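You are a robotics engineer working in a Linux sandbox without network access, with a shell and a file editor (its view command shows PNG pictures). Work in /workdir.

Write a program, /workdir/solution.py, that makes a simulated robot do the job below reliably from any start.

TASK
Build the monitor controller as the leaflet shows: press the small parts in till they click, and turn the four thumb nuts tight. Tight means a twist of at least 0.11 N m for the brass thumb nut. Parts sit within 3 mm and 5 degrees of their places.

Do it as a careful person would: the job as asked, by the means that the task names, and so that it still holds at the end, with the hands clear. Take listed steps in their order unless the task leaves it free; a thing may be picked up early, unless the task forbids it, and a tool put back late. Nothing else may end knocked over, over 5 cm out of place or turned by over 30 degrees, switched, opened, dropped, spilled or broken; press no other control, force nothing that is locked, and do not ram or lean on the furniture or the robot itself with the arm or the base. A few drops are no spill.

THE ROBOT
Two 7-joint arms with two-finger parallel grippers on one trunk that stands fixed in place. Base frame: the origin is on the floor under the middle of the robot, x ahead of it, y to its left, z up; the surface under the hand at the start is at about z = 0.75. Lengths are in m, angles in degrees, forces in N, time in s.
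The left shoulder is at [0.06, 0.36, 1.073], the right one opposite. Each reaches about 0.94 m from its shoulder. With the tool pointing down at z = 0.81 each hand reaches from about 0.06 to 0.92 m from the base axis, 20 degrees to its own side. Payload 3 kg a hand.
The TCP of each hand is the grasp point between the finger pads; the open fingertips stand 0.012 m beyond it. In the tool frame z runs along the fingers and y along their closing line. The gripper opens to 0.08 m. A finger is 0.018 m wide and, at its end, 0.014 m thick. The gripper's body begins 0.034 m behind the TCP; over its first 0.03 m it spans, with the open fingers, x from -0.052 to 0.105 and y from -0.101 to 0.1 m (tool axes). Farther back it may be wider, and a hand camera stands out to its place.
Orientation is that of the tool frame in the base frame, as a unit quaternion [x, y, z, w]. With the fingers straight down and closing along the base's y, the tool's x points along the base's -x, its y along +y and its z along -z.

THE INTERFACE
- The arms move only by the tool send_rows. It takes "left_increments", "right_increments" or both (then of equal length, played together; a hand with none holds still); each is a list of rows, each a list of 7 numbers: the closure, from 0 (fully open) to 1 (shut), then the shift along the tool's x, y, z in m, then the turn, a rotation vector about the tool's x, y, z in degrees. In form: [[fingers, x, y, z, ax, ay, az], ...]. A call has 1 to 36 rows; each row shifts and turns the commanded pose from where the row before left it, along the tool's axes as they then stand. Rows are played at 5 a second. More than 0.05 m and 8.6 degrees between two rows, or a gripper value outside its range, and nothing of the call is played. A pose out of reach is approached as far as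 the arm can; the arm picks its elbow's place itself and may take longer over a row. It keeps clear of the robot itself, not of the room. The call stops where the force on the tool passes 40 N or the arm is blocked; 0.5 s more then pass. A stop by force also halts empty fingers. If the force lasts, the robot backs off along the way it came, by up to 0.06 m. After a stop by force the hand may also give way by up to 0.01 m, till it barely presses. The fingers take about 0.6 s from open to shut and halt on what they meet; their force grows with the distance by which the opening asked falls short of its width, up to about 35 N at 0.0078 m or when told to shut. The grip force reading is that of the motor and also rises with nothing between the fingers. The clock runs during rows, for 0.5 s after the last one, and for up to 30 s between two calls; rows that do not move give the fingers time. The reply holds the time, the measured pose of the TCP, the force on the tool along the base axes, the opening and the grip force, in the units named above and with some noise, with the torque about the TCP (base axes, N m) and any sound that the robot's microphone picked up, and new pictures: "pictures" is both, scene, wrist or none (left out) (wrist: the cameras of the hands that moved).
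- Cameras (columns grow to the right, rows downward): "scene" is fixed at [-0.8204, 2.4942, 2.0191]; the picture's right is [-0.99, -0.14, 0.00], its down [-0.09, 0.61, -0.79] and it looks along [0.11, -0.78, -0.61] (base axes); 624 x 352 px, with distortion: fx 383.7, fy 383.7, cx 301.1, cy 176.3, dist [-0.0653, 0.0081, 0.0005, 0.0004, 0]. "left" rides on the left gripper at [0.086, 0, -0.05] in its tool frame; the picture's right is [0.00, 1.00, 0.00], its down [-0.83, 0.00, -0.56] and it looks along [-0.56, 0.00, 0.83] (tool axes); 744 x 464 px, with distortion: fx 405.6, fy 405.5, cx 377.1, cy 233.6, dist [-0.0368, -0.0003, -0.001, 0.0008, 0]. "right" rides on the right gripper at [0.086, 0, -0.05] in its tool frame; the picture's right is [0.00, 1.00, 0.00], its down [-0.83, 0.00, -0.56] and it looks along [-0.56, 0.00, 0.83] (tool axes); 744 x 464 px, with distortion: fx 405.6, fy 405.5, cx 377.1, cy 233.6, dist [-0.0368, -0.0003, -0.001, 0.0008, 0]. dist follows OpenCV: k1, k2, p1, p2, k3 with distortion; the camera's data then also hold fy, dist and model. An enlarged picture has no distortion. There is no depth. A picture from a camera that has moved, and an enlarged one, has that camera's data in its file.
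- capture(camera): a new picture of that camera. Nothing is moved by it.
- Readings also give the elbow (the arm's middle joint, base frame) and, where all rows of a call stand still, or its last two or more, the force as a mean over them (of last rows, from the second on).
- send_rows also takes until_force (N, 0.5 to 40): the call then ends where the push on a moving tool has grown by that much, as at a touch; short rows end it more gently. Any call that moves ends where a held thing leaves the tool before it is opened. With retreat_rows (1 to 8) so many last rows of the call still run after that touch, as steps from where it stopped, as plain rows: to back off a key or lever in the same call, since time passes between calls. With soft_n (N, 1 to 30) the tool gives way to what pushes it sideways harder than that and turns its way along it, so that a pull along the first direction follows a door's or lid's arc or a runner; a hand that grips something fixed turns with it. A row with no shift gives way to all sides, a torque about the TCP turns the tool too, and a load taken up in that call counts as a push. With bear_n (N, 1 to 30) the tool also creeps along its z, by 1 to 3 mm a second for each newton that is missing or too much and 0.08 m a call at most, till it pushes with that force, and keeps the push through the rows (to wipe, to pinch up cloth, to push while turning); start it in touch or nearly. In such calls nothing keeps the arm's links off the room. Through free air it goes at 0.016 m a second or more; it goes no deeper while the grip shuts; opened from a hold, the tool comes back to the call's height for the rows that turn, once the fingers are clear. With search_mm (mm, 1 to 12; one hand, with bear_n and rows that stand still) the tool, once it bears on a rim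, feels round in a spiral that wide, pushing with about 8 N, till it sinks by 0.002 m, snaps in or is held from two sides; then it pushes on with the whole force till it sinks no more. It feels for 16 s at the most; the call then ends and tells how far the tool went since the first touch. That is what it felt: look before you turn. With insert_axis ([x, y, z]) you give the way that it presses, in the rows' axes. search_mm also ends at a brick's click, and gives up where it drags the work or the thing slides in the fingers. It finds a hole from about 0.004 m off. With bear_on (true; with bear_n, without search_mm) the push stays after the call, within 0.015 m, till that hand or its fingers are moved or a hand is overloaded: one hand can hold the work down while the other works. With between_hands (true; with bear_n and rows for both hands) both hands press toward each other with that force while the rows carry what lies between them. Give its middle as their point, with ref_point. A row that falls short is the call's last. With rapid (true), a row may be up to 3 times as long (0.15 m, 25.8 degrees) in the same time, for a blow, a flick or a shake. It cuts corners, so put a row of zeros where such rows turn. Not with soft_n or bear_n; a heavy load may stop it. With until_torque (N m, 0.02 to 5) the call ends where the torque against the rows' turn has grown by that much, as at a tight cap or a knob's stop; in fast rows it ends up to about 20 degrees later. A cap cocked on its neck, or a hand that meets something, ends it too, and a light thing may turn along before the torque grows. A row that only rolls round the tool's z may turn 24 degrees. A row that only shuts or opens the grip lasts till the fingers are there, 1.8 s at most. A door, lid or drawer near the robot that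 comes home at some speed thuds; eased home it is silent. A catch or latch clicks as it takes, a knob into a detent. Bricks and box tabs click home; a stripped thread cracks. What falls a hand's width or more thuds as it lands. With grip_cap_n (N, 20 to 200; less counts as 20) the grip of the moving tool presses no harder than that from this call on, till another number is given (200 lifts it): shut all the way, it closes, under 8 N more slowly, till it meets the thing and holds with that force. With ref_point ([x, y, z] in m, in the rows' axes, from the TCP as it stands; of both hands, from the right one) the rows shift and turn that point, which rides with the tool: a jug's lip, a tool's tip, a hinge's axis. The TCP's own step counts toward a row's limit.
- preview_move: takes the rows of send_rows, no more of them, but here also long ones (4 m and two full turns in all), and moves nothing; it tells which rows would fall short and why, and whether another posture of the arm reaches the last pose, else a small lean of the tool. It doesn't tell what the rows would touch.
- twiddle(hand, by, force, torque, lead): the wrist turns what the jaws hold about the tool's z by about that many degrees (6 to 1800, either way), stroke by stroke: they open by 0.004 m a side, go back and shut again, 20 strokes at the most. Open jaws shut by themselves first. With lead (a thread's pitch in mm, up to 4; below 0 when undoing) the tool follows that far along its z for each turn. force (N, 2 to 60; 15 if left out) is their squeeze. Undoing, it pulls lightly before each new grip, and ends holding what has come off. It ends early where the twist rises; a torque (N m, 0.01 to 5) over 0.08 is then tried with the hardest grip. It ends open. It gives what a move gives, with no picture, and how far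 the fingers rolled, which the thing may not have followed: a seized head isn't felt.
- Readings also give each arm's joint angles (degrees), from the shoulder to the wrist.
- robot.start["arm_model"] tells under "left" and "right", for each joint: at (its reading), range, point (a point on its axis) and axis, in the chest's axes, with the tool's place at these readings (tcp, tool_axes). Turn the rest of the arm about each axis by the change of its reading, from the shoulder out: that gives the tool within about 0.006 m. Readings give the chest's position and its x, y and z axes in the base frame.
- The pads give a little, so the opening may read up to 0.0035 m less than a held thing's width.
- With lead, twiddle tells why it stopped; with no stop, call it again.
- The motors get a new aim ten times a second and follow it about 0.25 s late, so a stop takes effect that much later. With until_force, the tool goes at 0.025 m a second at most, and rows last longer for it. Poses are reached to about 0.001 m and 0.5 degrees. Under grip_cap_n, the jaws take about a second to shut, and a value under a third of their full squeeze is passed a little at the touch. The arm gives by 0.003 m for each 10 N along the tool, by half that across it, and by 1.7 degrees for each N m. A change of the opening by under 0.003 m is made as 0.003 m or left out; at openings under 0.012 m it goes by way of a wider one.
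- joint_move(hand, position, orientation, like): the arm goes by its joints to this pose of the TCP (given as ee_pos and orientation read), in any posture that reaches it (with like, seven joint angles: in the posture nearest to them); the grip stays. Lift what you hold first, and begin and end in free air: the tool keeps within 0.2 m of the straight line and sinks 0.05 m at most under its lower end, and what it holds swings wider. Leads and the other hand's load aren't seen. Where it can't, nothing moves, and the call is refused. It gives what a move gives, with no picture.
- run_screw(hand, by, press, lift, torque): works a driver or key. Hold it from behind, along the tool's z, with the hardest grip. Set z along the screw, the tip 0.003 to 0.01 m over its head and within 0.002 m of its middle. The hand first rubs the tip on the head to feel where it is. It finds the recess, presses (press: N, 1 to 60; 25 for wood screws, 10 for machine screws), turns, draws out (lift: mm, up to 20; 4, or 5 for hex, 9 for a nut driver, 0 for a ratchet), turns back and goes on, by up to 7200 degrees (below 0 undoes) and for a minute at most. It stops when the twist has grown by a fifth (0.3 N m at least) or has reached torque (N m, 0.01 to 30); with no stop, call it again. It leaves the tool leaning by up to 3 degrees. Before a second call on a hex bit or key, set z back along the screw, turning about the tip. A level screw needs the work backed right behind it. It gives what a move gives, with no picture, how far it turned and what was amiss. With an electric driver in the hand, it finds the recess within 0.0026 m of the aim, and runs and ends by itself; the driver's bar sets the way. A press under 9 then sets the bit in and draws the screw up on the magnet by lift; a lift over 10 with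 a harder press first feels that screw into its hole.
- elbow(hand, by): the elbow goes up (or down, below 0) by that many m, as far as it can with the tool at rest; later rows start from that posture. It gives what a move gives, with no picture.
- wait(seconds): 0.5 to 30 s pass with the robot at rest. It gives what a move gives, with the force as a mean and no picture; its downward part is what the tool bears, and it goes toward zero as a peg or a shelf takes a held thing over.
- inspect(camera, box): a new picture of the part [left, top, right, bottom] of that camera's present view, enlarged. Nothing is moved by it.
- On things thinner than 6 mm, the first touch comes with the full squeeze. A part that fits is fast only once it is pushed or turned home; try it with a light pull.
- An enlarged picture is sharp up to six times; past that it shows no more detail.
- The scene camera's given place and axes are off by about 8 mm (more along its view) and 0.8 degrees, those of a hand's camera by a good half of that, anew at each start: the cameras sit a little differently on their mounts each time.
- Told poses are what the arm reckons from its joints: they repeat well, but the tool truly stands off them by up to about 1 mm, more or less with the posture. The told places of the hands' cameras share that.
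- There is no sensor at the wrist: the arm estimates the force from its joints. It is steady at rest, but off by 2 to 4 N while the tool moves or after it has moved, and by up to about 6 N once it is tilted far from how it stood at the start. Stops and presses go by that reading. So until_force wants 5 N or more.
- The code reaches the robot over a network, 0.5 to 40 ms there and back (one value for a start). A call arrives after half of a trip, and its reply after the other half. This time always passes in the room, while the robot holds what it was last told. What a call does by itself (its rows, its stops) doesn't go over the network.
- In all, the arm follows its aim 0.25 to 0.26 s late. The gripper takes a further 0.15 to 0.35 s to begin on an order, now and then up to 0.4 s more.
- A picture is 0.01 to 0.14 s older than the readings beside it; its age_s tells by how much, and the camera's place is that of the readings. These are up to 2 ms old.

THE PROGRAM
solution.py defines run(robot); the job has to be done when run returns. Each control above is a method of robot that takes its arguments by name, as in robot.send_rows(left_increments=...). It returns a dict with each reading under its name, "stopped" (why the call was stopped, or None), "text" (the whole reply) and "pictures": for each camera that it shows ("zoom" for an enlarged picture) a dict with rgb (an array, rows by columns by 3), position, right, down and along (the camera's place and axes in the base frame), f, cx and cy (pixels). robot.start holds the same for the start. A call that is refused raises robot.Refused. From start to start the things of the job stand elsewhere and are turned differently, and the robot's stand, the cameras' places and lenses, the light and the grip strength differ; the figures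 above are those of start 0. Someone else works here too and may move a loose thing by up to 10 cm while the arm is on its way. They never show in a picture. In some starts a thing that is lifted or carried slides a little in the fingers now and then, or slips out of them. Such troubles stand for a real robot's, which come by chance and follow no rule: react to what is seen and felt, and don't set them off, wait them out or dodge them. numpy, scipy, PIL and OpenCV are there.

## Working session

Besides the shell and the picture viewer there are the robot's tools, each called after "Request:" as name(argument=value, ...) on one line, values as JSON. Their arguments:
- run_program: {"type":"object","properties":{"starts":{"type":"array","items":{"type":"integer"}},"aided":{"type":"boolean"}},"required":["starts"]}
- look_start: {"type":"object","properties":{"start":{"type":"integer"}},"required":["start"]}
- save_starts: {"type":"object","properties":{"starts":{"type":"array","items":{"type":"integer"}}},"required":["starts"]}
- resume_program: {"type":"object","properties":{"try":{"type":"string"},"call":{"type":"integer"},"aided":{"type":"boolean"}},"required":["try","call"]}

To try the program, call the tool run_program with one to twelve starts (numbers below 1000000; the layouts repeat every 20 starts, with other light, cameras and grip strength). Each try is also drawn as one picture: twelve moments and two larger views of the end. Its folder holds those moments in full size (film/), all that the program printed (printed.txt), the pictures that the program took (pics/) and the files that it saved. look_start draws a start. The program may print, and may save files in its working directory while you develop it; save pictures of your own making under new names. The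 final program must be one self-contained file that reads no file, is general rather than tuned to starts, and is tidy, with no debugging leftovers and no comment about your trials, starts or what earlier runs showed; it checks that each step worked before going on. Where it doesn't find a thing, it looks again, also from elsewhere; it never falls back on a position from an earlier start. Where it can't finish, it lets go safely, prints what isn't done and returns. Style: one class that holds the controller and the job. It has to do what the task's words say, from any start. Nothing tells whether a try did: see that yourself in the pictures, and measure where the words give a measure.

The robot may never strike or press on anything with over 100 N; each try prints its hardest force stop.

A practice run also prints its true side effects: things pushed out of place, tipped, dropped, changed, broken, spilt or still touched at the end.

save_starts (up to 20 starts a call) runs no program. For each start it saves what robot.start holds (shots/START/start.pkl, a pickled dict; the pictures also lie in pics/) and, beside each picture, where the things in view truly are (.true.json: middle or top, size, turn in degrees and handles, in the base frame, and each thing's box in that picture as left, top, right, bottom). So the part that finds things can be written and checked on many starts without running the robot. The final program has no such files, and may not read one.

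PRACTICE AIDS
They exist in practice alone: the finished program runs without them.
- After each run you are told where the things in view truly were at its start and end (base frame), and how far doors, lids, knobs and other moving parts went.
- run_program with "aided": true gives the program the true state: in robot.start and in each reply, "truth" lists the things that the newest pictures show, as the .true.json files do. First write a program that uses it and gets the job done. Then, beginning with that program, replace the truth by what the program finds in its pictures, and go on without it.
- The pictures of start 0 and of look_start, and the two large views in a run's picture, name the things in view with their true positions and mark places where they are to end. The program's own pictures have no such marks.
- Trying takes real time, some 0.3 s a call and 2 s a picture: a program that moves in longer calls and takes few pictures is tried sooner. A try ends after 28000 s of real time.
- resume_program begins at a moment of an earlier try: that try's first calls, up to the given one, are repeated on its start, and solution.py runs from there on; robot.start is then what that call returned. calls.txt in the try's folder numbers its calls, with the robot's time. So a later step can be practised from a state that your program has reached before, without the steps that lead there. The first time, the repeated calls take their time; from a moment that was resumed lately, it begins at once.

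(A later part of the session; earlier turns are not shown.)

```bash
cd /workdir && sed -n 400,780p src/40_builder.py
```

```text
                    least = min(least, gap(form, pose, *other))
        return least

    def easiest(self, options, obstacles, onward=None):
        """The best of some (hand, grasp, tool poses) by strain, room and the cost of going on from it."""
        ranked = [(cost + grasp.cost, hand, grasp, tool) for hand, grasp, tools in options
                  for cost, tool in zip(strain(hand.sign, tools), tools) if cost < np.inf]
        best, onward_costs = Record(cost=np.inf), {}
        for cost, hand, grasp, tool in sorted(ranked, key=lambda one: one[0]):
            key = hand.side, id(grasp)
            if cost + onward_costs.get(key, 0) < best.cost:
                cost += crowding(self.room(tool, grasp, obstacles)) + self.setback(hand, tool)
                if onward and cost < best.cost and key not in onward_costs:
                    onward_costs[key] = onward(hand, grasp).cost
                if cost + onward_costs.get(key, 0) < best.cost:
                    best = Record(cost=cost + onward_costs.get(key, 0), hand=hand, grasp=grasp, tool=tool)
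        return best

    def plan_put(self, hand, grasp, stage):
        twins = np.array(TWINS["base" if stage.name == "board" else stage.name])
        twins = twins[-twins[:, 2, :3] @ grasp.pose[:3, 2] > 0.8]
        return self.easiest([(hand, grasp, self.base.pose @ shift(z=2) @ stage.seat @ twins @ grasp.pose)],
                            self.obstacles(hand.load))

    def plan_handover(self, giver, given, stage):
        """The pose of a part at which the other hand takes it from above, and that hand's grasp."""
        taker, spot, best = giver.other, self.free_spots()[0] + 130 * UP, Record(cost=np.inf)
        meetings = np.array([shift(*spot) @ turn(y=inward) @ turn(x=-taker.sign * lean) @ turn(z=spin)
                             for inward, lean, spin in product((0, 15, 30), (30, 45, 60, 75, 90), range(0, 360, 15))])
        for grasp in top_grasps(stage.name):
            onward = self.plan_put(taker, grasp, stage).cost
            for twin in TWINS[stage.name] if onward < best.cost else []:
                costs = strain(giver.sign, meetings @ given.pose) + strain(taker.sign, meetings @ twin @ grasp.pose)
                if onward + costs.min() < best.cost:
                    room = gap(hand_form(round(given.width)), given.pose, hand_form(grasp.opening), twin @ grasp.pose)
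                    cost = onward + costs.min() + crowding(room + 0.5)
                    if cost < best.cost:
                        best = Record(cost=cost, meeting=meetings[costs.argmin()], twin=twin, grasp=grasp)
        return best

    def plan_pick(self, thing, grasps, onward=None):
        poses = thing.pose @ np.array(TWINS[thing.name])
        return self.easiest([(hand, grasp, poses @ grasp.approach) for hand in self.hands for grasp in grasps],
                            self.obstacles(thing), onward)

    def plan_fetch(self, thing, stage):
        """A pick from which a part gets to its seat: straight, or else by way of the other hand."""
        plan = self.plan_pick(thing, top_grasps(thing.name), partial(self.plan_put, stage=stage))
        plan.straight = True
        if plan.cost == np.inf:
            plan = self.plan_pick(thing, low_grasps(thing.name), partial(self.plan_handover, stage=stage))
            plan.straight = False
        return plan

    def free_spots(self):
        """Points on the mat with room round them, the handiest first."""
        spots = apply(self.mat, [(x, y, 0) for x in range(-130, 81, 15) for y in range(-270, 271, 15)])
        taken = np.vstack([apply(pose, form.frame[::4]) for form, pose in self.obstacles() if form is not MAT_FORM])
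        room = KDTree(taken[:, :2]).query(spots[:, :2])[0]
        room[distance(self.base.form, self.base.pose, spots + 7.5 * UP) < 5] = 0
        return spots[np.argsort(norm(spots[:, :2] - [520, 0]) / 100 - np.minimum(room, 60) / 12)]

    def plan_set_down(self, hand, stage):
        """A tool pose that lays the held part level on a free spot, best one from which it can be fetched."""
        load, grasp = hand.load, Record(**{**vars(hand.grasp), "pose": inverse(hand.hold)})
        ways = (attitudes(load.name, True)[:, None] @ np.array(TWINS[load.name])).reshape(-1, 4, 4)
        plans = []
        for spot in self.free_spots()[:90:3]:
            poses = grounded(load.form, shift(*spot) @ ways, MAT + 0.5)
            for pose in poses[np.argsort(strain(hand.sign, poses @ grasp.pose))[:14]]:
                plan = self.easiest([(hand, grasp, (pose @ grasp.pose)[None])], self.obstacles())
                if plan.cost < np.inf and all(gap(load.form, pose, *other) > 4 for other in self.obstacles()[1:]):
                    plan.cost += min(self.plan_fetch(Record(name=load.name, form=load.form, pose=pose), stage).cost, 50)
                    plans.append(plan)
            if plans and min(plan.cost for plan in plans) < 9 + len(plans) / 2:
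                break
        if plans:
            return min(plans, key=lambda plan: plan.cost).tool
        tool = shift(*(self.free_spots()[0] - apply(load.pose, load.form.middle))) @ hand.tool
        corners = np.vstack([apply(hand.hold, load.form.corners), hand_form(round(hand.width)).corners])
        return shift(z=MAT + 0.5 - apply(tool, corners)[:, 2].min()) @ tool

    # Handling

    def take(self, thing, plan):
        """Shuts a hand on a thing, after a last look at it."""
        hand, grasp, way = plan.hand, plan.grasp, inverse(thing.pose) @ plan.tool
        self.travel(hand, plan.tool @ shift(z=-28), grasp.opening)
        views = self.screen([self.close_up(hand, thing)], thing)
        score, thing.pose = polish(views, thing.name, thing.pose, [1, 1, 0.3, 0.5, 0.5, 1], restarts=0)
        if score < 0.22:
            raise RuntimeError(f"the {thing.name} has moved")
        goal = thing.pose @ way
        self.feel(hand, goal @ shift(z=-9), stride=6)
        self.feel(hand, goal, stride=3)
        miss = apply(inverse(goal), hand.tool[:3, 3])
        if norm(miss) > 2.5:
            raise RuntimeError(f"the fingers meet something on their way to the {thing.name}")
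        self.shut(hand, thing.name, grasp)
        self.phantoms = [(name, there) for name, there in self.phantoms if norm(there - hand.tool[:3, 3]) > 45]
        return shift(-miss[0], 0, -miss[2]) @ inverse(grasp.pose)

    def carry(self, hand, thing, hold, grasp):
        hand.load, hand.hold, hand.grasp, hand.held_width, hand.fit = thing, hold, grasp, hand.width, 0
        self.loose = [other for other in self.loose if other is not thing]

    def pick(self, thing, plan):
        hand = plan.hand
        self.carry(hand, thing, self.take(thing, plan), plan.grasp)
        self.move(hand, shift(z=25) @ hand.aim, 8)
        self.sight_load(hand)
        return hand

    def set_down(self, hand, stage):
        goal = self.plan_set_down(hand, stage)
        self.travel(hand, shift(z=22) @ goal)
        self.feel(hand, shift(z=-2) @ goal, force=6, stride=3)
        self.release(hand, hand.grasp.opening + 2)
        self.move(hand, hand.aim @ shift(z=-28), 10)

    def hand_over(self, giver, stage):
        taker, load = giver.other, giver.load
        plan = self.plan_handover(giver, Record(pose=inverse(giver.hold), width=giver.width), stage)
        if plan.cost == np.inf:
            raise RuntimeError(f"the other hand can't get at the {load.name}")
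        self.travel(giver, plan.meeting @ inverse(giver.hold))
        self.sight_load(giver)
        way = plan.twin @ plan.grasp.pose
        self.travel(taker, load.pose @ way @ shift(z=-110), plan.grasp.opening, alone=False)
        views = []
        for offset in (shift(50, 0, -70), shift(z=-18)):
            self.move(taker, load.pose @ way @ offset, 16)
            views.append(self.close_up(taker, load))
            views[-1].screens = [(hand_form(round(giver.width)), giver.tool)]
        score, pose = polish(views, load.name, load.pose, [1.5, 1.5, 1.5, 1.5, 1.5, 1.5], restarts=4)
        if score < 0.2:
            raise RuntimeError(f"the {load.name} isn't seen in the other hand")
        goal = pose @ way
        self.feel(taker, goal @ shift(z=-8))
        self.feel(taker, goal, stride=2.5)
        miss = apply(inverse(goal), taker.tool[:3, 3])
        if norm(miss) > 2:
            raise RuntimeError(f"the fingers meet something on their way to the {load.name}")
        self.shut(taker, load.name, plan.grasp)
        self.carry(taker, load, shift(-miss[0], 0, -miss[2]) @ inverse(plan.grasp.pose), plan.grasp)
        giver.load = None
        self.withdraw(giver)
        return taker

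    def withdraw(self, hand):
        """Opens an empty hand and backs it away, also from the other hand."""
        self.open(hand, max(hand.width + 10, 14))
        self.move(hand, hand.aim @ shift(8, 0, -15), 6, exact=False)
        self.move(hand, hand.aim @ shift(25, 0, -80), 25, exact=False)

    def fetch(self, thing, stage):
        """Gets a part into a hand that can put it in. It is moved to a better place first if need be."""
        for _ in range(3):
            plan = self.plan_fetch(thing, stage)
            if plan.cost < np.inf:
                hand = self.pick(thing, plan)
                return hand if plan.straight else self.hand_over(hand, stage)
            plan = self.plan_pick(thing, any_grasps(thing.name))
            if plan.cost == np.inf:
                break
            self.set_down(self.pick(thing, plan), stage)
            self.study(thing)
        raise RuntimeError(f"there is no way to grasp the {thing.name}")

    def height(self, thing, stage):
        """How far a part is above its seat."""
        return (apply(thing.pose, thing.form.middle) - apply(self.base.pose @ stage.seat, thing.form.middle))[2]

    def insert(self, hand, stage):
        """Lowers the held part into its seat by sight and touch, and lets it go.

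        If it lands on the rim instead, that touch gives the depth which a single picture lacks.
        A nut isn't lifted again, for its thread may have caught.
        """
        load, host = hand.load, "board" if stage.clicks else "base"
        plan = self.plan_put(hand, Record(**{**vars(hand.grasp), "pose": inverse(hand.hold)}), stage)
        if plan.cost == np.inf:
            raise RuntimeError(f"the {load.name} can't be put in as it is held")
        seat = shift(z=-2) @ inverse(self.base.pose) @ plan.tool @ hand.hold
        if stage.name == "board":
            self.base.pose, seat = self.base.pose @ seat @ inverse(stage.seat), stage.seat

        def above(height, x=0, y=0):
            return self.base.pose @ shift(z=height) @ seat @ inverse(hand.hold) @ shift(x, y)

        aside = 95 if load.name == "cover" else 65
        sides = [self.lifted(hand, above(stage.depth + 35, 0, y)) for y in (-aside, aside)]
        self.travel(hand, min(sides, key=lambda pose: strain(hand.sign, pose)))
        self.sight_load(hand)
        views = [self.picture(hand)]
        self.sight_work(views, host)
        self.travel(hand, above(stage.depth + 10))
        self.sight_work([*views, self.sight_load(hand), self.picture(hand)], host, reach=1)
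        self.clicked = False
        for x, y in TRIES:
            self.feel(hand, above(stage.depth + 3, x, y))
            self.feel(hand, above(-2, x, y), force=7, stride=2.5)
            touched = height = self.height(load, stage)
            if stage.name == "nut":
                if touched > stage.depth - 0.8:
                    self.push(hand, 12, 1.5, sway=2.5)
                return self.release(hand, hand.grasp.opening)
            for force, sway in ((32, 0), (35, 3.5), (38, 5)):
                if stage.clicks and not self.clicked:
                    self.push(hand, force, 3.5, sway)
                elif not stage.clicks and 2 < height < stage.depth - 2.5:
                    self.push(hand, 12, height, sway)
                height = self.height(load, stage)
                if height < 2 or stage.clicks and height < touched - 2.5:
                    break
            if self.clicked or height < max(touched - 1.5, stage.depth - 2.5):
                return self.release(hand, hand.grasp.opening)
            hand.hold = inverse(hand.tool) @ shift(z=stage.depth - height) @ load.pose
            self.move(hand, shift(z=8) @ hand.aim, 4)
            self.sight_work([self.sight_load(hand, sink=0.05), self.picture(hand)], host, reach=1)
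        raise RuntimeError(f"the {load.name} doesn't go in")

    def press(self, thing, stage):
        """Presses a part home with shut fingertips, till it clicks."""
        tips = Record(width=0, opening=0, cost=0)
        top = self.base.pose @ stage.seat @ shift(z=2 * thing.form.middle[2] + 1.5 + TIP)
        plan = self.easiest([(hand, tips, top @ np.array(ANY_WAY[::6]) @ DOWN) for hand in self.hands],
                            self.obstacles(thing))
        if plan.cost == np.inf:
            raise RuntimeError(f"no hand can press the {thing.name}")
        hand = plan.hand
        self.travel(hand, plan.tool @ shift(z=-14), opening=0.1)
        for force, sway in ((33, 0), (38, 3)):
            if not self.clicked:
                self.feel(hand, plan.tool @ shift(z=4), force=6, stride=2.5)
                self.push(hand, force, 12, sway)
                self.move(hand, plan.tool @ shift(z=-14), 8)
        return hand

    def tighten(self, hand, nut, stage):
        """Runs a nut down its stud till the twist is well over what is asked for.

        The hand starts square to the work, with room for half a turn of the wrist. It drifts as it
        twiddles and takes the work along, so it returns to its place between the turns.
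        """
        height, grasp = self.height(nut, stage), top_grasps("nut")[0]
        start = placed(self.base.pose, nut.pose[:3, 3]) @ grasp.pose
        start = start @ turn(z=roll(hand.sign, start)[0] - 80)
        self.open(hand, grasp.opening + 2)
        for turns in range(0, 18, 2):
            self.move(hand, shift(z=-min(turns * PITCH, height)) @ start, 3)
            reply = self.read(self.robot.twiddle(hand=hand.side, by=720, force=35, torque=TWIST, lead=PITCH))
            hand.aim, hand.closure = hand.tool, 1 - hand.width / 80
            if "hold nothing" in str(reply["stopped"]):
                raise RuntimeError("the nut has come off its stud")
            stalled = re.search(r"about ([\d.]+) N m", str(reply["stopped"]))
            if "torque asked for" in str(reply["stopped"]) or stalled and float(stalled[1]) > 0.75 * TWIST:
                self.place_work(shift(*(hand.tool - start)[:2, 3]) @ self.base.pose)
                return
        raise RuntimeError("the nut doesn't get tight")

    def confirm(self, hand, thing, stage):
        """Checks that a part has clicked or is seen in its seat; from then on it belongs to the work."""
        if not (stage.clicks and self.clicked):
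            self.travel(hand, self.lifted(hand, hand.aim), opening=50)
            self.sight_work([self.picture(hand)], "board" if stage.clicks else "base")
            thing.pose = self.base.pose @ stage.seat
            views = self.screen([self.close_up(hand, thing)], thing)
            score, pose = polish(views, thing.name, thing.pose, [0.3, 0.3, 3, 1, 1, 1], restarts=6)
            if score < 0.3 or mismatch(thing.name, pose[None], thing.pose) > (0.6 if stage.clicks else 2.5):
                raise RuntimeError(f"the {thing.name} isn't home")
        self.loose = [other for other in self.loose if other is not thing]
        thing.seat, thing.pose = stage.seat, self.base.pose @ stage.seat
        self.built.append(thing)
        self.clicked = False

    # The job

    def clear_base(self):
        """Slides the base a little if it rests on a pin, or if a stud is out of reach or too near the leaflet."""
        self.sight_work(self.views_of(self.base), "base")
        fittings = apply(self.mat, np.vstack([form.frame for form in MAT_FITTINGS]))

        def trouble(slide):
            pose = shift(*slide) @ self.base.pose
            tools = pose @ np.array([shift(*stud, 65) for stud in STUDS]) @ DOWN
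            reach = np.min([posture(hand.sign, tools)[0] for hand in self.hands], axis=0).max()
            depth = ((tools[:, :3, 3] + 34 * UP - self.leaflet[:3, 3]) @ self.leaflet[:3, 0]).max() + 95
            propped = distance(BASE_FOOT, pose, fittings).min() < (5 if norm(slide) else 0.5)
            return max(reach - 680, depth + 15, 0) + 15 * propped + norm(slide) / 20

        slides = product(range(0, 360, 15), (0, 15, 25, 35, 42))
        slide = min((apply(turn(z=angle), [length, 0, 0]) for angle, length in slides), key=trouble)
        if norm(slide):
            plan = self.plan_pick(self.base, top_grasps("base"))
            if plan.cost == np.inf:
                return
            self.take(self.base, plan)
            self.feel(plan.hand, shift(*slide) @ plan.hand.tool, force=20)
            self.place_work(shift(*slide) @ self.base.pose)
            self.open(plan.hand, plan.grasp.opening + 4)
            self.move(plan.hand, shift(z=35) @ plan.hand.aim, 12)
            self.take_stock(self.survey())

    def install(self, stage):
        """Brings a part into its seat, unless it is there already, and makes it fast."""
        if stage.name == "board":
            self.clear_base()
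        things = [thing for thing in self.loose if thing.name == stage.name]
        if not things:
            raise RuntimeError(f"no {stage.name} is to be seen")
        thing = max(things, key=lambda thing: thing.score + self.at_seat(thing.pose, stage))
        self.phantoms.append((thing.name, apply(thing.pose, thing.form.middle)))
        hand = self.study(thing)
        self.clicked &= self.at_seat(thing.pose, stage) and self.height(thing, stage) < 1.8
        if not self.at_seat(thing.pose, stage):
            hand = self.fetch(thing, stage)
            self.insert(hand, stage)
        elif stage.name == "nut":
            plan = self.plan_pick(thing, top_grasps("nut"))
            if plan.cost == np.inf:
                raise RuntimeError("no hand can turn the nut")
            self.take(thing, plan)
            hand = plan.hand
        if stage.name == "nut":
            self.tighten(hand, thing, stage)
        self.move(hand, shift(z=30) @ hand.aim, 8)
        if stage.clicks and not self.clicked:
            hand = self.press(thing, stage)
        self.confirm(hand, thing, stage)

    def free_hands(self, stage):
        """Gets the hands clear; what they hold is laid on the mat."""
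        for hand in self.hands:
            if hand.load and hand.width < hand.held_width - 2.5:
                self.release(hand, hand.grasp.opening)
            if not hand.load:
                if hand.tool[2, 3] < MAT + 200:
                    self.withdraw(hand)
                self.park(hand)
        for hand in self.hands:
            if hand.load:
                self.set_down(hand, stage)
                self.park(hand)

    def recover(self, stage):
        """Starts afresh after a mishap."""
        self.setbacks.append(self.last_goal)
        self.free_hands(stage)
        if self.fixtures:
            self.take_stock(self.survey())

    def build(self):
        mishaps = RuntimeError, ValueError, self.robot.Refused
        while len(self.built) <= len(STAGES) and self.failures < 10:
            stage = self.stage()
            try:
                if self.failures:
                    self.recover(stage)
                if not self.fixtures:
                    self.orient()
                self.install(stage)
                self.failures = 0
            except mishaps as mishap:
                print(f"Trouble with the {stage.name}: {mishap}")
                self.failures += 1
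        for _ in range(3):
            try:
                self.free_hands(stage)
                break
            except mishaps as mishap:
                print(f"Trouble in getting the hands clear: {mishap}")
        undone = [stage.name for stage in STAGES[len(self.built) - 1:]]
        print("Not built in: " + ", ".join(undone) if undone else "The controller is built.")


def run(robot):
    Builder(robot).build()
```

```bash
cd /workdir && cat src/20_vision.py src/25_search.py
```

```text
# Vision: a view is a picture with the pose of its camera and the hand that hides some of it.

FINENESS = np.float32(32)  # levels are stored as whole multiples of one part in so many


def paint_maps(rgb):
    """How well each pixel matches each paint, from 0 to 1; light and dark have no bounds."""
    hue, saturation, value = cv2.split(cv2.cvtColor(rgb, cv2.COLOR_RGB2HSV))
    channels = (((hue + 60) % 360 - 60, 4), (saturation, 0.1), (value, 14))
    maps = np.zeros((len(PAINTS),) + hue.shape, np.float32)
    for paint, *ranges in COLOURS:
        match = 1
        for (channel, blur), (low, high) in zip(channels, ranges):
            match = match * np.clip(np.minimum(channel - low, high - channel) / blur + 0.5, 0, 1)
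        maps[PAINTS.index(paint)] = np.maximum(maps[PAINTS.index(paint)], match)
    maps[-1] = np.log(110 / (value + 12)) / 0.2 + 0.5
    maps[-2] = 5 - maps[-1]
    return maps.transpose(1, 2, 0)


def make_view(picture, tool, mount, gain, hand_form):
    """Its levels hold the colours, the paint shares and, last, where the hand isn't in the way."""
    rgb = cv2.GaussianBlur(picture["rgb"].astype(np.float32), (0, 0), 0.7) * np.float32(gain)
    centre = np.array([picture["cx"], picture["cy"]])
    pixels = np.dstack(np.meshgrid(np.arange(4, rgb.shape[1], 8), np.arange(4, rgb.shape[0], 8)))
    rays = np.dstack([(pixels - centre) / picture["f"], np.ones(pixels.shape[:2])])
    hidden = hides(hand_form, np.eye(4), mount[:3, 3], apply(mount, 300 * rays.reshape(-1, 3)))
    free = cv2.resize(cv2.erode(np.float32(~hidden).reshape(pixels.shape[:2]), None), rgb.shape[1::-1])
    free[:8] = free[-8:] = free[:, :8] = free[:, -8:] = 0
    levels = [np.dstack([rgb, paint_maps(rgb), free])]
    while len(levels) < 5:
        levels.append(cv2.pyrDown(levels[-1]))
    return Record(levels=[np.int16(level * FINENESS) for level in levels], size=np.array(rgb.shape[1::-1]),
                  focal=picture["f"], centre=centre, tool=tool, eye=tool @ mount, hand=(hand_form, tool), screens=[])


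def project(view, points):
    local = apply(inverse(view.eye), points)
    return local[..., :2] / np.maximum(local[..., 2:], 1) * view.focal + view.centre


def sample(view, pixels, level=0):
    """The colours and paint shares at some pixels (rows by columns by 2)."""
    return cv2.remap(view.levels[level], np.float32(pixels / 2 ** level), None, cv2.INTER_LINEAR,
                     borderMode=cv2.BORDER_REPLICATE) / FINENESS


def in_sight(view, form, pose, points):
    """The indices of those points of a shape that the picture shows."""
    pixels = project(view, points)
    shown = np.flatnonzero(((pixels > 2) & (pixels < view.size - 3)).all(1))
    for screen in [(form, pose), view.hand, *view.screens]:
        shown = shown[~hides(*screen, view.eye[:3, 3], points[shown])]
    return shown


def trace(view, form, pose, reach):
    """Looks for each visible edge of a shape within reach of where the pose puts it.

    Gives, per sample, its place, the direction across it, the offset of the edge found and its strength.
    """
    edge = form.edge
    rays = apply(inverse(pose), view.eye[:3, 3]) - edge.point
    left, right = (rays * edge.left).sum(1) > 0, (rays * edge.right).sum(1) > 0
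    used = np.flatnonzero((left != right) | (left & ~edge.smooth))
    used = used[in_sight(view, form, pose, apply(pose, edge.point[used]))]
    if len(used) < 3:
        return np.zeros((0, 9))
    points = apply(pose, edge.point[used])
    across = unit(np.cross(rays[used], edge.along[used]))
    across *= np.sign((across * (edge.left + edge.right)[used]).sum(1, keepdims=True) + 1e-9)
    across = across @ pose[:3, :3].T
    flat = across @ view.eye[:3, :2]
    pixel_size = apply(inverse(view.eye), points)[:, 2] / view.focal * norm(flat)
    stride = max(reach / np.median(pixel_size) / 8, 0.8)
    steps = np.arange(-10, 11)
    line = sample(view, project(view, points)[:, None] + unit(flat)[:, None] * (steps * stride)[:, None],
                  int(np.clip(np.log2(stride) + 0.3, 0, 4)))
    rows = np.arange(len(used))
    colour, paint = line[..., :3], line[rows, :, 3 + edge.paint[used]]
    change = colour[:, 2:] - colour[:, :-2]
    change = norm(2 * change - change.mean(2, keepdims=True))
    strength = change[:, 1:-1] / ((colour[:, 4:] + colour[:, :-4]).mean(2) / 2 + 25)
    strength = strength ** 2 / (strength ** 2 + 0.2 ** 2)
    strength *= np.where((left != right)[used, None], 0.3 + 0.7 * np.clip(paint[:, :-4] - paint[:, 4:], 0, 1), 0.7)
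    strength *= (change[:, 1:-1] >= change[:, :-2]) & (change[:, 1:-1] >= change[:, 2:])
    best = np.argmax(strength * np.exp(-(steps[2:-2] * stride * pixel_size[:, None] / reach) ** 2), axis=1)
    before, at, after = (change[rows, best + k] for k in range(3))
    offset = steps[best + 2] + np.clip((after - before) / (2 * (2 * at - before - after) + 1e-6), -1, 1)
    return np.c_[points, across, offset * stride * pixel_size, strength[rows, best], pixel_size, used]


def trusts(found, reach):
    """The weight of each traced sample; a whole picture counts as a dozen or so measurements."""
    offset, strength, pixel_size = found[:, 6:9].T
    noise = 0.08 + 0.5 * pixel_size
    return strength / (1 + (offset / np.maximum(reach / 3, noise / 2)) ** 2) / noise ** 2 * 16 / (len(found) + 20)


def fit(views, form, pose, spread, reach=3.0, axes=np.eye(4), finest=0.3):
    """Moves a shape onto the edges in the views.

    spread is how far the first pose may be off: three shifts and three turns along the given axes.
    """
    stiffness = np.diag(1 / np.r_[spread[:3], np.radians(spread[3:])] ** 2)
    frame = np.kron(np.eye(2), axes[:3, :3])
    stiffness, moved = frame @ stiffness @ frame.T, np.zeros(6)
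    pixel_size = min(norm(apply(pose, form.middle) - view.eye[:3, 3]) / view.focal for view in views)
    finest = max(finest, 2 * pixel_size)
    for scale in [*np.geomspace(max(reach, finest), finest, 2 + int(3 * np.log2(max(reach / finest, 1)))), finest]:
        middle = apply(pose, form.middle)
        matrix, pull = stiffness.copy(), -stiffness @ moved
        for view in views:
            found = trace(view, form, pose, scale)
            levers = np.c_[found[:, 3:6], np.cross(found[:, :3] - middle, found[:, 3:6])]
            weighted = levers.T * trusts(found, scale) / (1 + scale / 0.6) ** 2 * 2.25
            matrix += weighted @ levers
            pull += weighted @ found[:, 6]
        step = np.linalg.solve(matrix, pull)
        moved += step
        pose = shift(*(middle + step[:3])) @ turn(*np.degrees(step[3:])) @ shift(*-middle) @ pose
    return pose


def agreement(views, form, pose):
    """How well a shape explains the views, from 0 to 1: by its outline, its inner edges and its paints."""
    sums = np.zeros((2, 3))
    for view in views:
        eye = view.eye[:3, 3]
        size = norm(apply(pose, form.middle) - eye) / view.focal
        found = trace(view, form, pose, max(0.4, 2 * size))
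        met = found[:, 7] / (1 + (found[:, 6] / (0.3 + size / 2)) ** 2)
        inner = hides(form, pose, eye, 2 * (found[:, :3] + 2 * found[:, 3:6]) - eye)
        points = apply(pose, form.skin.point)
        used = np.flatnonzero((unit(eye - points) * (form.skin.normal @ pose[:3, :3].T)).sum(1) > 0.25)
        used = used[in_sight(view, form, pose, points[used])]
        paints = sample(view, project(view, points)[:, None])[used, 0, 3 + form.skin.paint[used]]
        sums += np.transpose([(share.sum(), len(share)) for share in (met[~inner], met[inner], np.clip(paints, 0, 1))])
    return sums[0] / (sums[1] + 4)


def rating(views, name, pose):
    """The agreement as one number, a little higher for the side that is usually up.

    A white spacer on the white table is known by its bore rather than by its outline.
    """
    ups = (pose @ np.array(TWINS[name]))[:, 2, :3] @ USUAL_UP.get(name, UP)
    weights = np.array([[0.55, 0.2, 0.25], [0.3, 0.5, 0.2]][:1 + (name == "spacer")])
    return (weights @ agreement(views, FORMS[name], pose)).max() + 0.03 * (ups.max() > 0.9)


def glance(views, form, poses, reach):
    """A quick, rough score for many poses of a shape."""
    edge, skin = form.edge, form.skin
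    on_edge = np.random.default_rng(0).permutation(len(edge.point))[:260]
    on_skin = np.random.default_rng(0).permutation(len(skin.point))[:120]
    out = unit(edge.left + edge.right)[on_edge] * reach
    points = np.vstack([edge.point[on_edge] - out, edge.point[on_edge] + out, skin.point[on_skin]])
    channels = 3 + np.r_[edge.paint[on_edge], edge.paint[on_edge], skin.paint[on_skin]]
    normals = np.vstack([edge.left[on_edge], edge.right[on_edge], skin.normal[on_skin]])
    offsets = (normals * np.vstack([edge.point[on_edge], edge.point[on_edge], skin.point[on_skin]])).sum(1)
    sums = np.zeros((4, len(poses)))
    for view in views:
        local = np.float32(inverse(view.eye) @ poses)
        level = int(np.clip(np.log2(reach * view.focal / np.median(norm(local[:, :3, 3]))) - 0.3, 0, 4))
        image = view.levels[level]
        x, y, z = (local[:, :3, :3] @ np.float32(points.T) + local[:, :3, 3:]).transpose(1, 0, 2)
        column, row = (np.clip((across / np.maximum(z, 1) * view.focal + middle) / 2 ** level + 0.5, 0, count - 1)
                       .astype(int) for across, middle, count in zip((x, y), view.centre, image.shape[1::-1]))
        inside, outside, paint = np.split(image[row, column, channels] / FINENESS, [len(out), 2 * len(out)], axis=1)
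        facing = -(local[:, :3, :3] * local[:, :3, 3:]).sum(1) @ normals.T > offsets
        left, right, front = np.split(facing, [len(out), 2 * len(out)], axis=1)
        free = np.split(image[row, column, -1] / FINENESS, [len(out), 2 * len(out)], axis=1)
        rim, front = (left != right) * free[0] * free[1], front * free[2]
        sums += [(rim * np.clip(inside - outside, -1, 1)).sum(1), rim.sum(1),
                 (front * np.clip(paint, 0, 1)).sum(1), front.sum(1)]
    return sums[0] / (sums[1] + 10) + 0.4 * sums[2] / (sums[3] + 10)


def mismatch(name, poses, pose):
    """About how far the surface of a part at each of some poses lies from where it is at one pose."""
    form, twins = FORMS[name], pose @ np.array(TWINS[name])
    traces = np.einsum("nij,tij->nt", poses[:, :3, :3], twins[:, :3, :3]).max(1)
    offsets = (poses - pose)[:, :3] @ np.r_[form.middle, 1]
    return norm(offsets) + np.sqrt(np.maximum(3 - traces, 0)) * norm(form.size) / 3


def distinct(name, poses, apart, count):
    """The first of these poses that lie so far apart."""
    chosen = []
    while len(poses) and len(chosen) < count:
        chosen.append(poses[0])
        poses = poses[mismatch(name, poses, poses[0]) > apart]
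    return np.array(chosen)


@cache
def attitudes(name, level):
    """Ways that a part may lie, on one of its sides or anyhow. Large parts lie about level."""
    large = name in LARGE
    ups = [UP] if large else [up for up in product((0, 1, -1), repeat=3) if 0 < norm(up) <= (1 if level else 2)]
    ways = [turn(z=yaw) @ (turn(x=180) if tuple(up) == (0, 0, -1) else swing(up, UP))
            for up in ups for yaw in range(0, 360, 6 if large else 15)]
    return distinct(name, np.array(ways) @ shift(*-FORMS[name].middle), 1, len(ways))


def climb(views, form, poses, start, freedom):
    """Improves rough poses by trial, within the freedom of three shifts and three turns; the best come first."""
    rng = np.random.default_rng(0)
    for spread in np.geomspace(start, 0.6, 6):
        steps = rng.normal(size=(len(poses), 12, 6)) * spread * 0.6 * freedom
        steps[:, 0] = 0
        turns = Rotation.from_rotvec(steps[..., 3:].reshape(-1, 3) * 2 / norm(form.size)).as_matrix()
        trials = np.tile(poses[:, None], (1, 12, 1, 1))
        trials[..., :3, :3] = turns.reshape(-1, 12, 3, 3) @ trials[..., :3, :3]
        trials[..., :3, 3] += steps[..., :3] + (poses[:, None, :3, :3] - trials[..., :3, :3]) @ form.middle
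        scores = glance(views, form, trials.reshape(-1, 4, 4), max(spread, 1.2)).reshape(-1, 12)
        poses = trials[np.arange(len(poses)), scores.argmax(1)][np.argsort(-scores.max(1))]
    return poses


def grounded(form, poses, ground):
    """The same poses, raised or lowered till they touch a level."""
    poses = np.array(poses)
    poses[..., 2, 3] = ground - (poses[..., 2, :3] @ form.corners.T).min(-1)
    return poses


def search(views, name, point, doubt, ground):
    """The best rating and pose of a part whose upper side is within doubt of a point."""
    form, rough = FORMS[name], HEAT_SINK_HULL if name == "heat sink" else FORMS[name]
    start, found = max(doubt / 4, 2), []
    for level in (True, False):
        ways = attitudes(name, level)
        poses = np.tile(ways, (max(int(12 * doubt * (1 if level else 3)) // len(ways), 1) + 1, 1, 1))
        upward = np.maximum(poses[:, 2, :3] @ rough.skin.normal.T, 0) * (rough.skin.paint == rough.paint) + 1e-6
        anchors = upward @ rough.skin.point / upward.sum(1, keepdims=True)
        strays = np.random.default_rng(0).uniform(-1, 1, (len(poses), 3)) * [doubt, doubt, min(doubt, 6)]
        strays[:len(ways)] = 0
        poses[:, :3, 3] = point + strays - np.einsum("nij,nj->ni", poses[:, :3, :3], anchors)
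        poses = grounded(form, poses, ground) if level else poses
        poses = distinct(name, poses[np.argsort(-glance(views, rough, poses, 1.3 * start))], start, 24)
        poses = distinct(name, climb(views, rough, poses, start, [1, 1, 0, 0, 0, 1] if level else 1), 3, 5)
        spread = [6, 6, 0.2, 0.7, 0.7, 20] if level else [6, 6, 6, 20, 20, 20]
        if rough is not form:
            hull = fit(views, rough, poses[0], spread, 2) @ shift(*form.middle)
            poses = distinct(name, hull @ CUBE_WAYS @ shift(*-form.middle), 3, 12)
            poses = grounded(form, poses, ground) if level else poses
        for pose in poses:
            pose = fit(views, form, fit(views, rough, pose, spread, 2), spread, 0.9)
            found.append((rating(views, name, pose) + 0.03 * level, pose))
    return best_of(found)


def best_of(found):
    return max(found, key=lambda one: one[0])


def polish(views, name, pose, spread, axes=np.eye(4), restarts=10):
    """Fits a part from a pose and from some around it; gives the best rating and pose."""
    form, rng = FORMS[name], np.random.default_rng(0)
    middle = placed(axes, apply(pose, form.middle))
    found = []
    for restart in range(restarts + 1):
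        stray = rng.normal(size=6) * spread * (restart > 0)
        start = middle @ shift(*stray[:3]) @ turn(*stray[3:]) @ inverse(middle) @ pose
        fitted = fit(views, form, start, spread, 1 if restart else max(spread[:3]) + 0.5, axes)
        found.append((rating(views, name, fitted) - 0.04 * (restart > 0), fitted))
    return best_of(found)


def best_views(views, point, count=4):
    """The nearest of the views that show a point."""
    shown = [view for view in views if sample(view, project(view, [[point]]), 3)[0, 0, -1] > 0.8]
    return sorted(shown, key=lambda view: norm(view.eye[:3, 3] - point) / view.focal)[:count]


def sweep(views, grid, height):
    """The mean of the views on a level grid of points, with how many of them see each point."""
    points = np.dstack([grid, np.full(grid.shape[:2], height)])
    total = 0
    for view in views:
        shown = sample(view, project(view, points), 1)
        total = total + np.dstack([shown[..., :-1] * shown[..., -1:], shown[..., -1]])
    return total[..., 3:-1] / np.maximum(total[..., -1:], 1e-3), total[..., -1]


def sightings(views, names, low, high, cell=2.0):
    """For each kind of part, the points within a box where its paint stands out, the clearest first.

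    Wide patches of warm colour are cloth or floor. The clear cover shows as a darker patch of the mat.
    """
    grid = np.dstack(np.meshgrid(*(np.arange(a, b, cell) for a, b in zip(low[:2], high[:2]))))
    heights = np.arange(low[2], high[2], 3.5)
    maps = {name: [] for name in names}
    for height in heights:
        paints, seen = sweep(views, grid, height)
        trust = np.clip(seen / 2, 0, 1)
        dark, shares = paints[..., -1], dict(zip(PAINTS, np.clip(paints, 0, 1).transpose(2, 0, 1)))

        def blur(share, width, weight=trust):
            return (cv2.GaussianBlur(share * weight, (0, 0), width / cell)
                    / (cv2.GaussianBlur(weight, (0, 0), width / cell) + 1e-3))

        warm = blur(np.max([shares[paint] for paint in ("brass", "orange", "yellow")], axis=0), 20)
        for name in names:
            share, width = shares[PAINTS[FORMS[name].paint]], np.sqrt(np.prod(np.sort(FORMS[name].size)[1:])) / 4
            contrast = blur(share, width) - blur(share, 2.5 * width)
            if name == "spacer":
                contrast = np.maximum(contrast, 0.5 * (blur(dark, 1) - blur(dark, 3)) * blur(share, 4) ** 2)
            if name == "cover":
                blue = trust * shares["mat"]
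                contrast = (blur(dark, width, blue) - blur(dark, 2.5 * width, blue)) * blur(shares["mat"], width)
            maps[name].append((contrast - 2 * np.maximum(warm - 0.2, 0)) * trust)
    found = {}
    for name, stack in maps.items():
        stack = np.array(stack)
        best = stack.max(0)
        rows, columns = np.nonzero((best >= cv2.dilate(best, np.ones((7, 7)))) & (best > 0.08))
        order = np.argsort(-best[rows, columns])
        found[name] = np.c_[grid[rows, columns], heights[stack.argmax(0)[rows, columns]], best[rows, columns]][order]
    return found


def find_mat(views):
    """The pose of the mat, or None if no blue patch has its size."""
    grid = np.dstack(np.meshgrid(np.arange(150, 1150, 5), np.arange(-750, 750, 5)))
    paints, seen = sweep(views, grid, MAT)
    blue = np.uint8((paints[..., PAINTS.index("mat")] > 0.5) & (seen > 0.5))
    count, labels, sizes, _ = cv2.connectedComponentsWithStats(cv2.morphologyEx(blue, cv2.MORPH_OPEN, None))
    if count < 2:
        return None
    middle, size, angle = cv2.minAreaRect(np.float32(grid[labels == 1 + sizes[1:, -1].argmax()]))
    if abs(np.sort(size) - MAT_FORM.size[:2]).max() > 35:
        return None
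    pose = shift(*middle, MAT) @ turn(z=wrap(angle + 90 * (size[0] > size[1]), 180))
    return fit(views, MAT_FORM, pose, [20, 20, 0.1, 0.02, 0.02, 3], reach=25)


def rough_mount(views, mount):
    """The place of a camera at which the edges of the open fingers best part dark from light."""
    edge = FINGER_EDGES.edge
    across = unit(np.cross(mount[:3, 3] - edge.point, edge.along))
    across *= np.sign((across * (edge.left + edge.right)).sum(1, keepdims=True))
    camera, found = Record(**{**vars(views[0]), "eye": mount}), []
    for x in range(-16, 17):
        strays = np.array(list(product([x], range(-11, 12), range(-19, 20))))
        sides = [project(camera, (edge.point + step * across)[::3] - strays[:, None]) for step in (-0.9, 0.9)]
        inside, outside = (np.array([sample(view, pixels, 1)[..., -2] for view in views]) for pixels in sides)
        found += zip((np.clip(inside - outside, 0, 3) + inside / 2).mean((0, 2)), strays)
    return shift(*best_of(found)[1]) @ mount


def calibrate(views, mount, mat):
    """Where a camera truly sits on its hand, from the edges of the open fingers and of the mat."""
    stiffness = np.diag(1 / np.r_[5, 5, 5, np.radians([0.6, 0.6, 0.6]), 30, 30, 1, np.radians([0.05, 0.05, 3])] ** 2)
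    mount, moved = rough_mount(views, mount), np.zeros(12)
    for reach in (12, 10, 8, 6, 4, 3, 2, 1.5, 1, 0.7, 0.5, 0.5):
        matrix, pull = stiffness.copy(), -stiffness @ moved
        for view in views:
            for form, pose, span in ((FINGER_EDGES, view.tool, min(reach, 2)), (MAT_FORM, mat, 2 * reach + 1)):
                hand = view.hand if form is MAT_FORM else (form, pose)
                found = trace(Record(**{**vars(view), "eye": view.tool @ mount, "hand": hand}), form, pose, span)
                points, across = apply(inverse(view.tool), found[:, :3]), found[:, 3:6] @ view.tool[:3, :3]
                of_mat = np.c_[found[:, 3:6], np.cross(found[:, :3] - mat[:3, 3], found[:, 3:6])] * (form is MAT_FORM)
                levers = np.c_[-across, -np.cross(points - mount[:3, 3], across), of_mat]
                weighted = levers.T * trusts(found, span) / (1 + reach / 0.6) ** 2
                matrix += weighted @ levers
                pull += weighted @ found[:, 6]
        step = np.linalg.solve(matrix, pull)
        moved += step
        mount = placed(turn(*np.degrees(step[3:6])) @ mount, mount[:3, 3] + step[:3])
        mat = placed(turn(*np.degrees(step[9:])) @ mat, mat[:3, 3] + step[6:9])
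    return mount, mat
```

```bash
cd /workdir && cat dev/log.py; cat tmp/off.py; cat res.py; cat mk.py; cat tmp/sm.py
```

```text
import time as _time, base64 as _b64
G=Record(n=0,t=0,truth=[],pic=0,t0=_time.time(),b=None,depth=0,skip=0)
KEYS={'base':'base','board':'green con','heat sink':'sink','red module':'red f','blue module':'blue a','fuse':'fuse','jumper':'jumper','spacer':'spacer','cover':'cover','nut':'nut'}
class Proxy:
    def __init__(s,r): s._r=r; s.start=r.start; s.Refused=r.Refused
    def __getattr__(s,k):
        f=getattr(s._r,k)
        def g(**a):
            G.n+=1; r=f(**a); G.t=r.get('t',G.t)
            if r.get('truth'): G.truth=r['truth']
            if k=='inspect': return r
            G.last=r
            if r.get('heard'): L('heard',r['heard'])
            if r['stopped'] and "row's line" not in r['stopped']: L('STOP',k,r['stopped'])
            if k=='twiddle':
                h=a['hand']; L('twiddle',np.array(r[h+'_ee_pos'])*1000,[l for l in r['text'].split('\n') if 'rolled' in l or 'strokes' in l],r[h+'_wrist_torque'])
            for h in ('left','right'):
                if (h+'_increments' in a or a.get('hand')==h) and not -0.42<r[h+'_elbow'][1]<0.55: L('ELBOW OUT',h,r[h+'_elbow'])
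            return r
        return g
def L(*a):
    line=' '.join(str(np.round(x,2).tolist() if isinstance(x,(np.ndarray,float,np.floating)) else x) for x in (f'{G.n:4d}',*a))
    open('log.txt','a').write(line+'\n')
    if a[0]=='END built': _print(line)
_print=print
def print(*a,**k):
    L('!!',*a)
    if 'is built' not in a[0]: _print(G.n,*[x[:110] for x in a],flush=True)
def pz(T): return f"({T[0,3]:.1f},{T[1,3]:.1f},{T[2,3]:.1f} y{heading(T[:3,0]):.1f} t{between(T[:3,2],UP):.1f})"
def tz(T): return f"({T[0,3]:.0f},{T[1,3]:.0f},{T[2,3]:.0f} y{wrap(sum(roll(1,T))):.0f} lean{between(T[:3,2],-UP):.0f})"
def vs_truth(name,pose):
    m=apply(pose,FORMS[name].middle); c=[(norm(m-np.array(t['centre'])*1000),t) for t in G.truth if KEYS[name] in t['name']]
    if not c: return ''
    e,t=min(c,key=lambda x:x[0]); return f"truth{(np.array(t['centre'])*1000-m).round(1).tolist()} y{t['yaw']} t{t['tilt']}"
def overlay(views,items,tag):
    ims=[]
    for v in views[:4]:
        im=np.clip(v.levels[0][...,2::-1]*(1.2/FINENESS),0,255).astype(np.uint8).copy()
        for F,Q in items:
            f=trace(v,F,Q,max(.4,2*norm(Q[:3,3]-v.eye[:3,3])/v.focal))
            for p,s in zip(project(v,f[:,:3]),f[:,7]): cv2.circle(im,tuple(np.round(p*16).astype(int)),18,(0,int(255*s),int(255*(1-s))),-1,cv2.LINE_AA,4)
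        ims.append(cv2.rotate(im,cv2.ROTATE_180))
    cv2.imwrite(f'o{G.n:04d}_{tag.replace(" ","")}.jpg',np.hstack(ims),[cv2.IMWRITE_JPEG_QUALITY,80])
_polish=polish
def polish(views,name,pose,spread,axes=np.eye(4),restarts=10):
    s,Q=_polish(views,name,pose,spread,axes,restarts)
    if G.stack[-1] not in ('candidates',) and not (G.stack[-1]=='study' and restarts==0):
        mid=FORMS[name].middle; d=(apply(Q,mid)-apply(pose,mid))@axes[:3,:3]; r=rotation_vector(Q@inverse(pose))@axes[:3,:3]
        L(G.stack[-1],name,round(s,2),pz(Q),'moved',d.round(1),r.round(1),vs_truth(name,Q)); overlay(views,[(FORMS[name],Q)],G.stack[-1]+'_'+name)
    return s,Q
G.stack=['']
def wrapm(name,before=None,after=None):
    f=getattr(Builder,name)
    def g(self,*a,**k):
        x=before(self,*a,**k) if before else None
        G.stack.append(name)
        try: r=f(self,*a,**k)
        finally: G.stack.pop()
        if after: after(self,r,x,*a,**k)
        return r
    setattr(Builder,name,g)
def state(b):
    th=lambda t:dict(name=t.name,pose=t.pose,seat=getattr(t,'seat',None),score=getattr(t,'score',.5))
    return dict(n=G.n,built=[th(t) for t in b.built],loose=[th(t) for t in b.loose],mat=b.mat,leaflet=b.leaflet,surveys=b.surveys,
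        hands=[dict(aim=h.aim,mount=h.mount,gain=h.gain,closure=h.closure,lens={k:(v if k!='rgb' else v.shape) for k,v in h.lens.items()}) for h in b.hands])
def b_install(b,st):
    L('=====',st.name,len(b.built),'sim',G.t,'real',round(_time.time()-G.t0)); keep(f's{len(b.built):02d}_{G.n}',state(b))
wrapm('install',b_install)
def a_stock(b,r,x,views):
    L('stock',round(_time.time()-x),'s',pz(b.base.pose),*[f"{t.name}{apply(t.pose,t.form.middle).round().astype(int).tolist()}{t.score:.2f}".replace(' ','') for t in b.loose])
    for v in views: v.screens=[]
    for k in (0,4): overlay(views[k:k+4],[(t.form,t.pose) for t in b.loose+b.built]+b.fixtures[1:],f'stock{k}')
wrapm('take_stock',lambda *a:_time.time(),a_stock)
wrapm('orient',None,lambda b,r,x:L('mat',pz(b.mat),'leaflet',pz(inverse(b.mat)@b.leaflet),[(h.mount[:3,3].round(1).tolist(),h.gain.round(2).tolist()) for h in b.hands]))
for _n in ('candidates','study','sight_load','hand_over','confirm'): wrapm(_n)
wrapm('take',lambda b,t,p:L('take',t.name,p.hand.side,tz(p.tool),'cost',round(p.cost,1),'touch',p.grasp.touch,'room',round(b.room(p.tool,p.grasp,b.obstacles(t)),1)),lambda b,r,x,t,p:L('  held',p.hand.width,'of',round(p.grasp.width,1),'miss',(r@p.grasp.pose)[:3,3].round(1)))
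wrapm('sight_work')
def a_feel(b,r,x,hand,goal,*a,**k):
    if r or G.stack[-1] in('insert','press'):
        if G.stack[-1]=='insert' and not r and not a and not k: return
        L('feel',G.stack[-1],'touch' if r else 'free','left',(hand.tool-goal)[:3,3].round(1),'F',G.last[hand.side+'_contact_force'],'h %.1f'%((inverse(b.base.pose)@hand.load.pose)[2,3]-G.seat[2,3]) if hand.load and G.stack[-1]=='insert' else '')
wrapm('feel',None,a_feel)
def b_insert(b,hand,st): G.seat=st.seat; L('insert',hand.side,'width',hand.width)
wrapm('insert',b_insert,lambda b,r,x,hand,st:L('  in',tz(hand.tool),b.clicked))
wrapm('push',lambda *a,**k:G.n,lambda b,r,x,hand,f,t,sway=0:L('push',f,sway,'calls',G.n-x,G.last[hand.side+'_contact_force'],tz(hand.tool),'h %.1f'%((inverse(b.base.pose)@hand.load.pose)[2,3]-G.seat[2,3]) if hand.load else ''))
wrapm('tighten')
wrapm('press',lambda *a:L('press'))
wrapm('set_down',None,lambda b,r,x,hand,st:L('set down',tz(hand.tool)))
def run(robot):
    b=G.b=Builder(Proxy(robot)) if not RESUME else resume(robot)
    try: b.build()
    finally: L('END built',len(b.built)-1,'of',len(STAGES),'sim',G.t,'real',round(_time.time()-G.t0))
RESUME=None
def resume(robot):
    S=_pickle.loads(_b64.b64decode(RESUME)); G.n=S['n']; px=Proxy(robot); px.start=dict(robot.start)
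    px.start['pictures']={s:{**h['lens'],'rgb':np.zeros(h['lens']['rgb'])} for s,h in zip(('left','right'),S['hands'])}
    b=Builder(px)
    for h,x in zip(b.hands,S['hands']): h.aim,h.mount,h.gain,h.closure=x['aim'],x['mount'],x['gain'],x['closure']
    mk=lambda t:Record(form=FORMS[t['name']],**{'score':.5,**t})
    b.built=[mk(t) for t in S['built']]; b.base=b.built[0]; b.loose=[mk(t) for t in S['loose']]; b.mat,b.leaflet,b.surveys=S['mat'],S['leaflet'],S['surveys']
    b.place_work(b.base.pose)
    b.fixtures=[(MAT_FORM,shift(z=-1.5)@b.mat),(LEAFLET_FORM,b.leaflet),*[(f,b.mat) for f in MAT_FITTINGS]]
    return b
import sys,glob,pickle,time; sys.path.insert(0,'/workdir')
from core import *
np.set_printoptions(precision=2,suppress=True)
def pz(T): return f"({T[0,3]:.1f},{T[1,3]:.1f},{T[2,3]:.1f} y{heading(T[:3,0]):.1f} t{between(T[:3,2],UP):.1f})"
def tz(T): return f"({T[0,3]:.0f},{T[1,3]:.0f},{T[2,3]:.0f} y{wrap(sum(roll(1,T))):.0f} lean{between(T[:3,2],-UP):.0f})"
def load(run,k,n=0):
    S=pickle.load(open(sorted(glob.glob(f'/workdir/runs/{run}/s{k:02d}_*.pkl'),key=lambda f:int(f.split('_')[-1][:-4]))[n],'rb'))
    b=Builder(Record(start=pickle.load(open('/workdir/shots/0/start.pkl','rb'))))
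    for h,x in zip(b.hands,S['hands']): h.aim,h.mount,h.gain,h.closure=x['aim'],x['mount'],x['gain'],x['closure']
    mk=lambda t:Record(form=FORMS[t['name']],**{'score':.5,**t})
    b.built=[mk(t) for t in S['built']]; b.base=b.built[0]; b.loose=[mk(t) for t in S['loose']]; b.mat,b.leaflet,b.surveys=S['mat'],S['leaflet'],S['surveys']
    b.place_work(b.base.pose)
    b.fixtures=[(MAT_FORM,shift(z=-1.5)@b.mat),(LEAFLET_FORM,b.leaflet),*[(f,b.mat) for f in MAT_FITTINGS]]
    return b
# python3 res.py runs/NNN_startX stage_index [extra dev scripts] -> builds solution.py for resume_program
import sys,glob,base64,subprocess,pickle
f=sorted(glob.glob(f'{sys.argv[1]}/s{int(sys.argv[2]):02d}_*.pkl'),key=lambda f:int(f.split('_')[-1][:-4]))[0]
open('/workdir/dev/_res.py','w').write('RESUME='+repr(base64.b64encode(open(f,'rb').read()).decode())+'\n')
subprocess.run(['python3','/workdir/mk.py','dev/log.py','dev/_res.py']+sys.argv[3:]); print('call',f.split('_')[-1][:-4])
import sys,glob
s=''.join(open(f).read() for f in sorted(glob.glob('/workdir/src/*.py')))
open('/workdir/core.py','w').write(s)
if len(sys.argv)>1: s+='\n\n'+open('/workdir/dev/hooks.py').read()+''.join('\n\n'+open(f).read() for f in sys.argv[1:])
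open('/workdir/solution.py','w').write(s)
import sys,glob,re
for f in sorted(glob.glob(f'/workdir/runs/{sys.argv[1]}_*/log.txt')):
    L=open(f).read().split('\n'); print(f.split('/')[3],[l for l in L if 'END' in l][-1:],'presses',sum(l.endswith(' press') for l in L))
    t=[l.replace('!! Trouble with the','')[:int(sys.argv[2]) if len(sys.argv)>2 else 110] for l in L if '!! Tr' in l or 'ELBOW' in l]
    for l in t[:7]: print('   ',l)
```

```bash
cd /workdir && grep -H "left the tool\|slipped\|leaves the tool\|doesn't sit" runs/0[4-6]*/log.txt | grep '!!' | cut -c1-200
```

```text
runs/045_start2/log.txt: 135 !! Trouble with the blue module: stopped in row 3 (right hand): the held thing left the tool; the commanded pose is now the measured one
runs/045_start2/log.txt: 485 !! Trouble with the spacer: stopped in row 5 (left hand): the held thing left the tool; the commanded pose is now the measured one
runs/045_start4/log.txt:  61 !! Trouble with the board: stopped in row 4 (right hand): the held thing left the tool; the commanded pose is now the measured one
runs/045_start8/log.txt:  65 !! Trouble with the board: stopped in row 4 (left hand): the held thing left the tool; the commanded pose is now the measured one
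runs/045_start8/log.txt: 213 !! Trouble with the board: stopped in row 6 (right hand): the held thing left the tool; the commanded pose is now the measured one
runs/047_start12/log.txt: 445 !! Trouble with the jumper: stopped in row 4 (right hand): the held thing left the tool; the commanded pose is now the measured one
runs/047_start12/log.txt: 555 !! Trouble with the jumper: stopped in row 3 (left hand): the held thing left the tool; the commanded pose is now the measured one
runs/047_start19/log.txt: 209 !! Trouble with the red module: the red module doesn't sit well in the fingers
runs/053_start54/log.txt: 393 !! Trouble with the jumper: stopped in row 3 (right hand): the held thing left the tool; the commanded pose is now the measured one
runs/053_start55/log.txt: 462 !! Trouble with the fuse: the fuse doesn't sit well in the fingers
runs/053_start56/log.txt: 809 !! Trouble with the nut: stopped in row 6 (right hand): the held thing left the tool; the commanded pose is now the measured one
runs/053_start56/log.txt:1500 !! Trouble with the nut: stopped in row 3 (left hand): the held thing left the tool; the commanded pose is now the measured one
runs/060_start62/log.txt: 471 !! Trouble with the spacer: stopped in row 5 (left hand): the held thing left the tool; the commanded pose is now the measured one
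runs/060_start62/log.txt: 708 !! Trouble with the nut: stopped in row 4 (right hand): the held thing left the tool; the commanded pose is now the measured one
runs/061_start85/log.txt: 795 !! Trouble with the nut: stopped in row 4 (right hand): the held thing left the tool; the commanded pose is now the measured one
runs/061_start85/log.txt:1096 !! Trouble with the nut: stopped in row 4 (right hand): the held thing left the tool; the commanded pose is now the measured one
runs/061_start89/log.txt: 458 !! Trouble with the jumper: stopped in row 5 (left hand): the held thing left the tool; the commanded pose is now the measured one
runs/061_start93/log.txt: 637 !! Trouble with the cover: stopped in row 4 (left hand): the held thing left the tool; the commanded pose is now the measured one
runs/061_start93/log.txt: 689 !! Trouble with the cover: stopped in row 4 (left hand): the held thing left the tool; the commanded pose is now the measured one
runs/061_start94/log.txt: 750 !! Trouble with the nut: stopped in row 4 (right hand): the held thing left the tool; the commanded pose is now the measured one
runs/061_start94/log.txt:1596 !! Trouble with the nut: stopped in row 4 (right hand): the held thing left the tool; the commanded pose is now the measured one
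runs/061_start94/log.txt:1909 !! Trouble with the nut: stopped in row 6 (left hand): the held thing left the tool; the commanded pose is now the measured one
```

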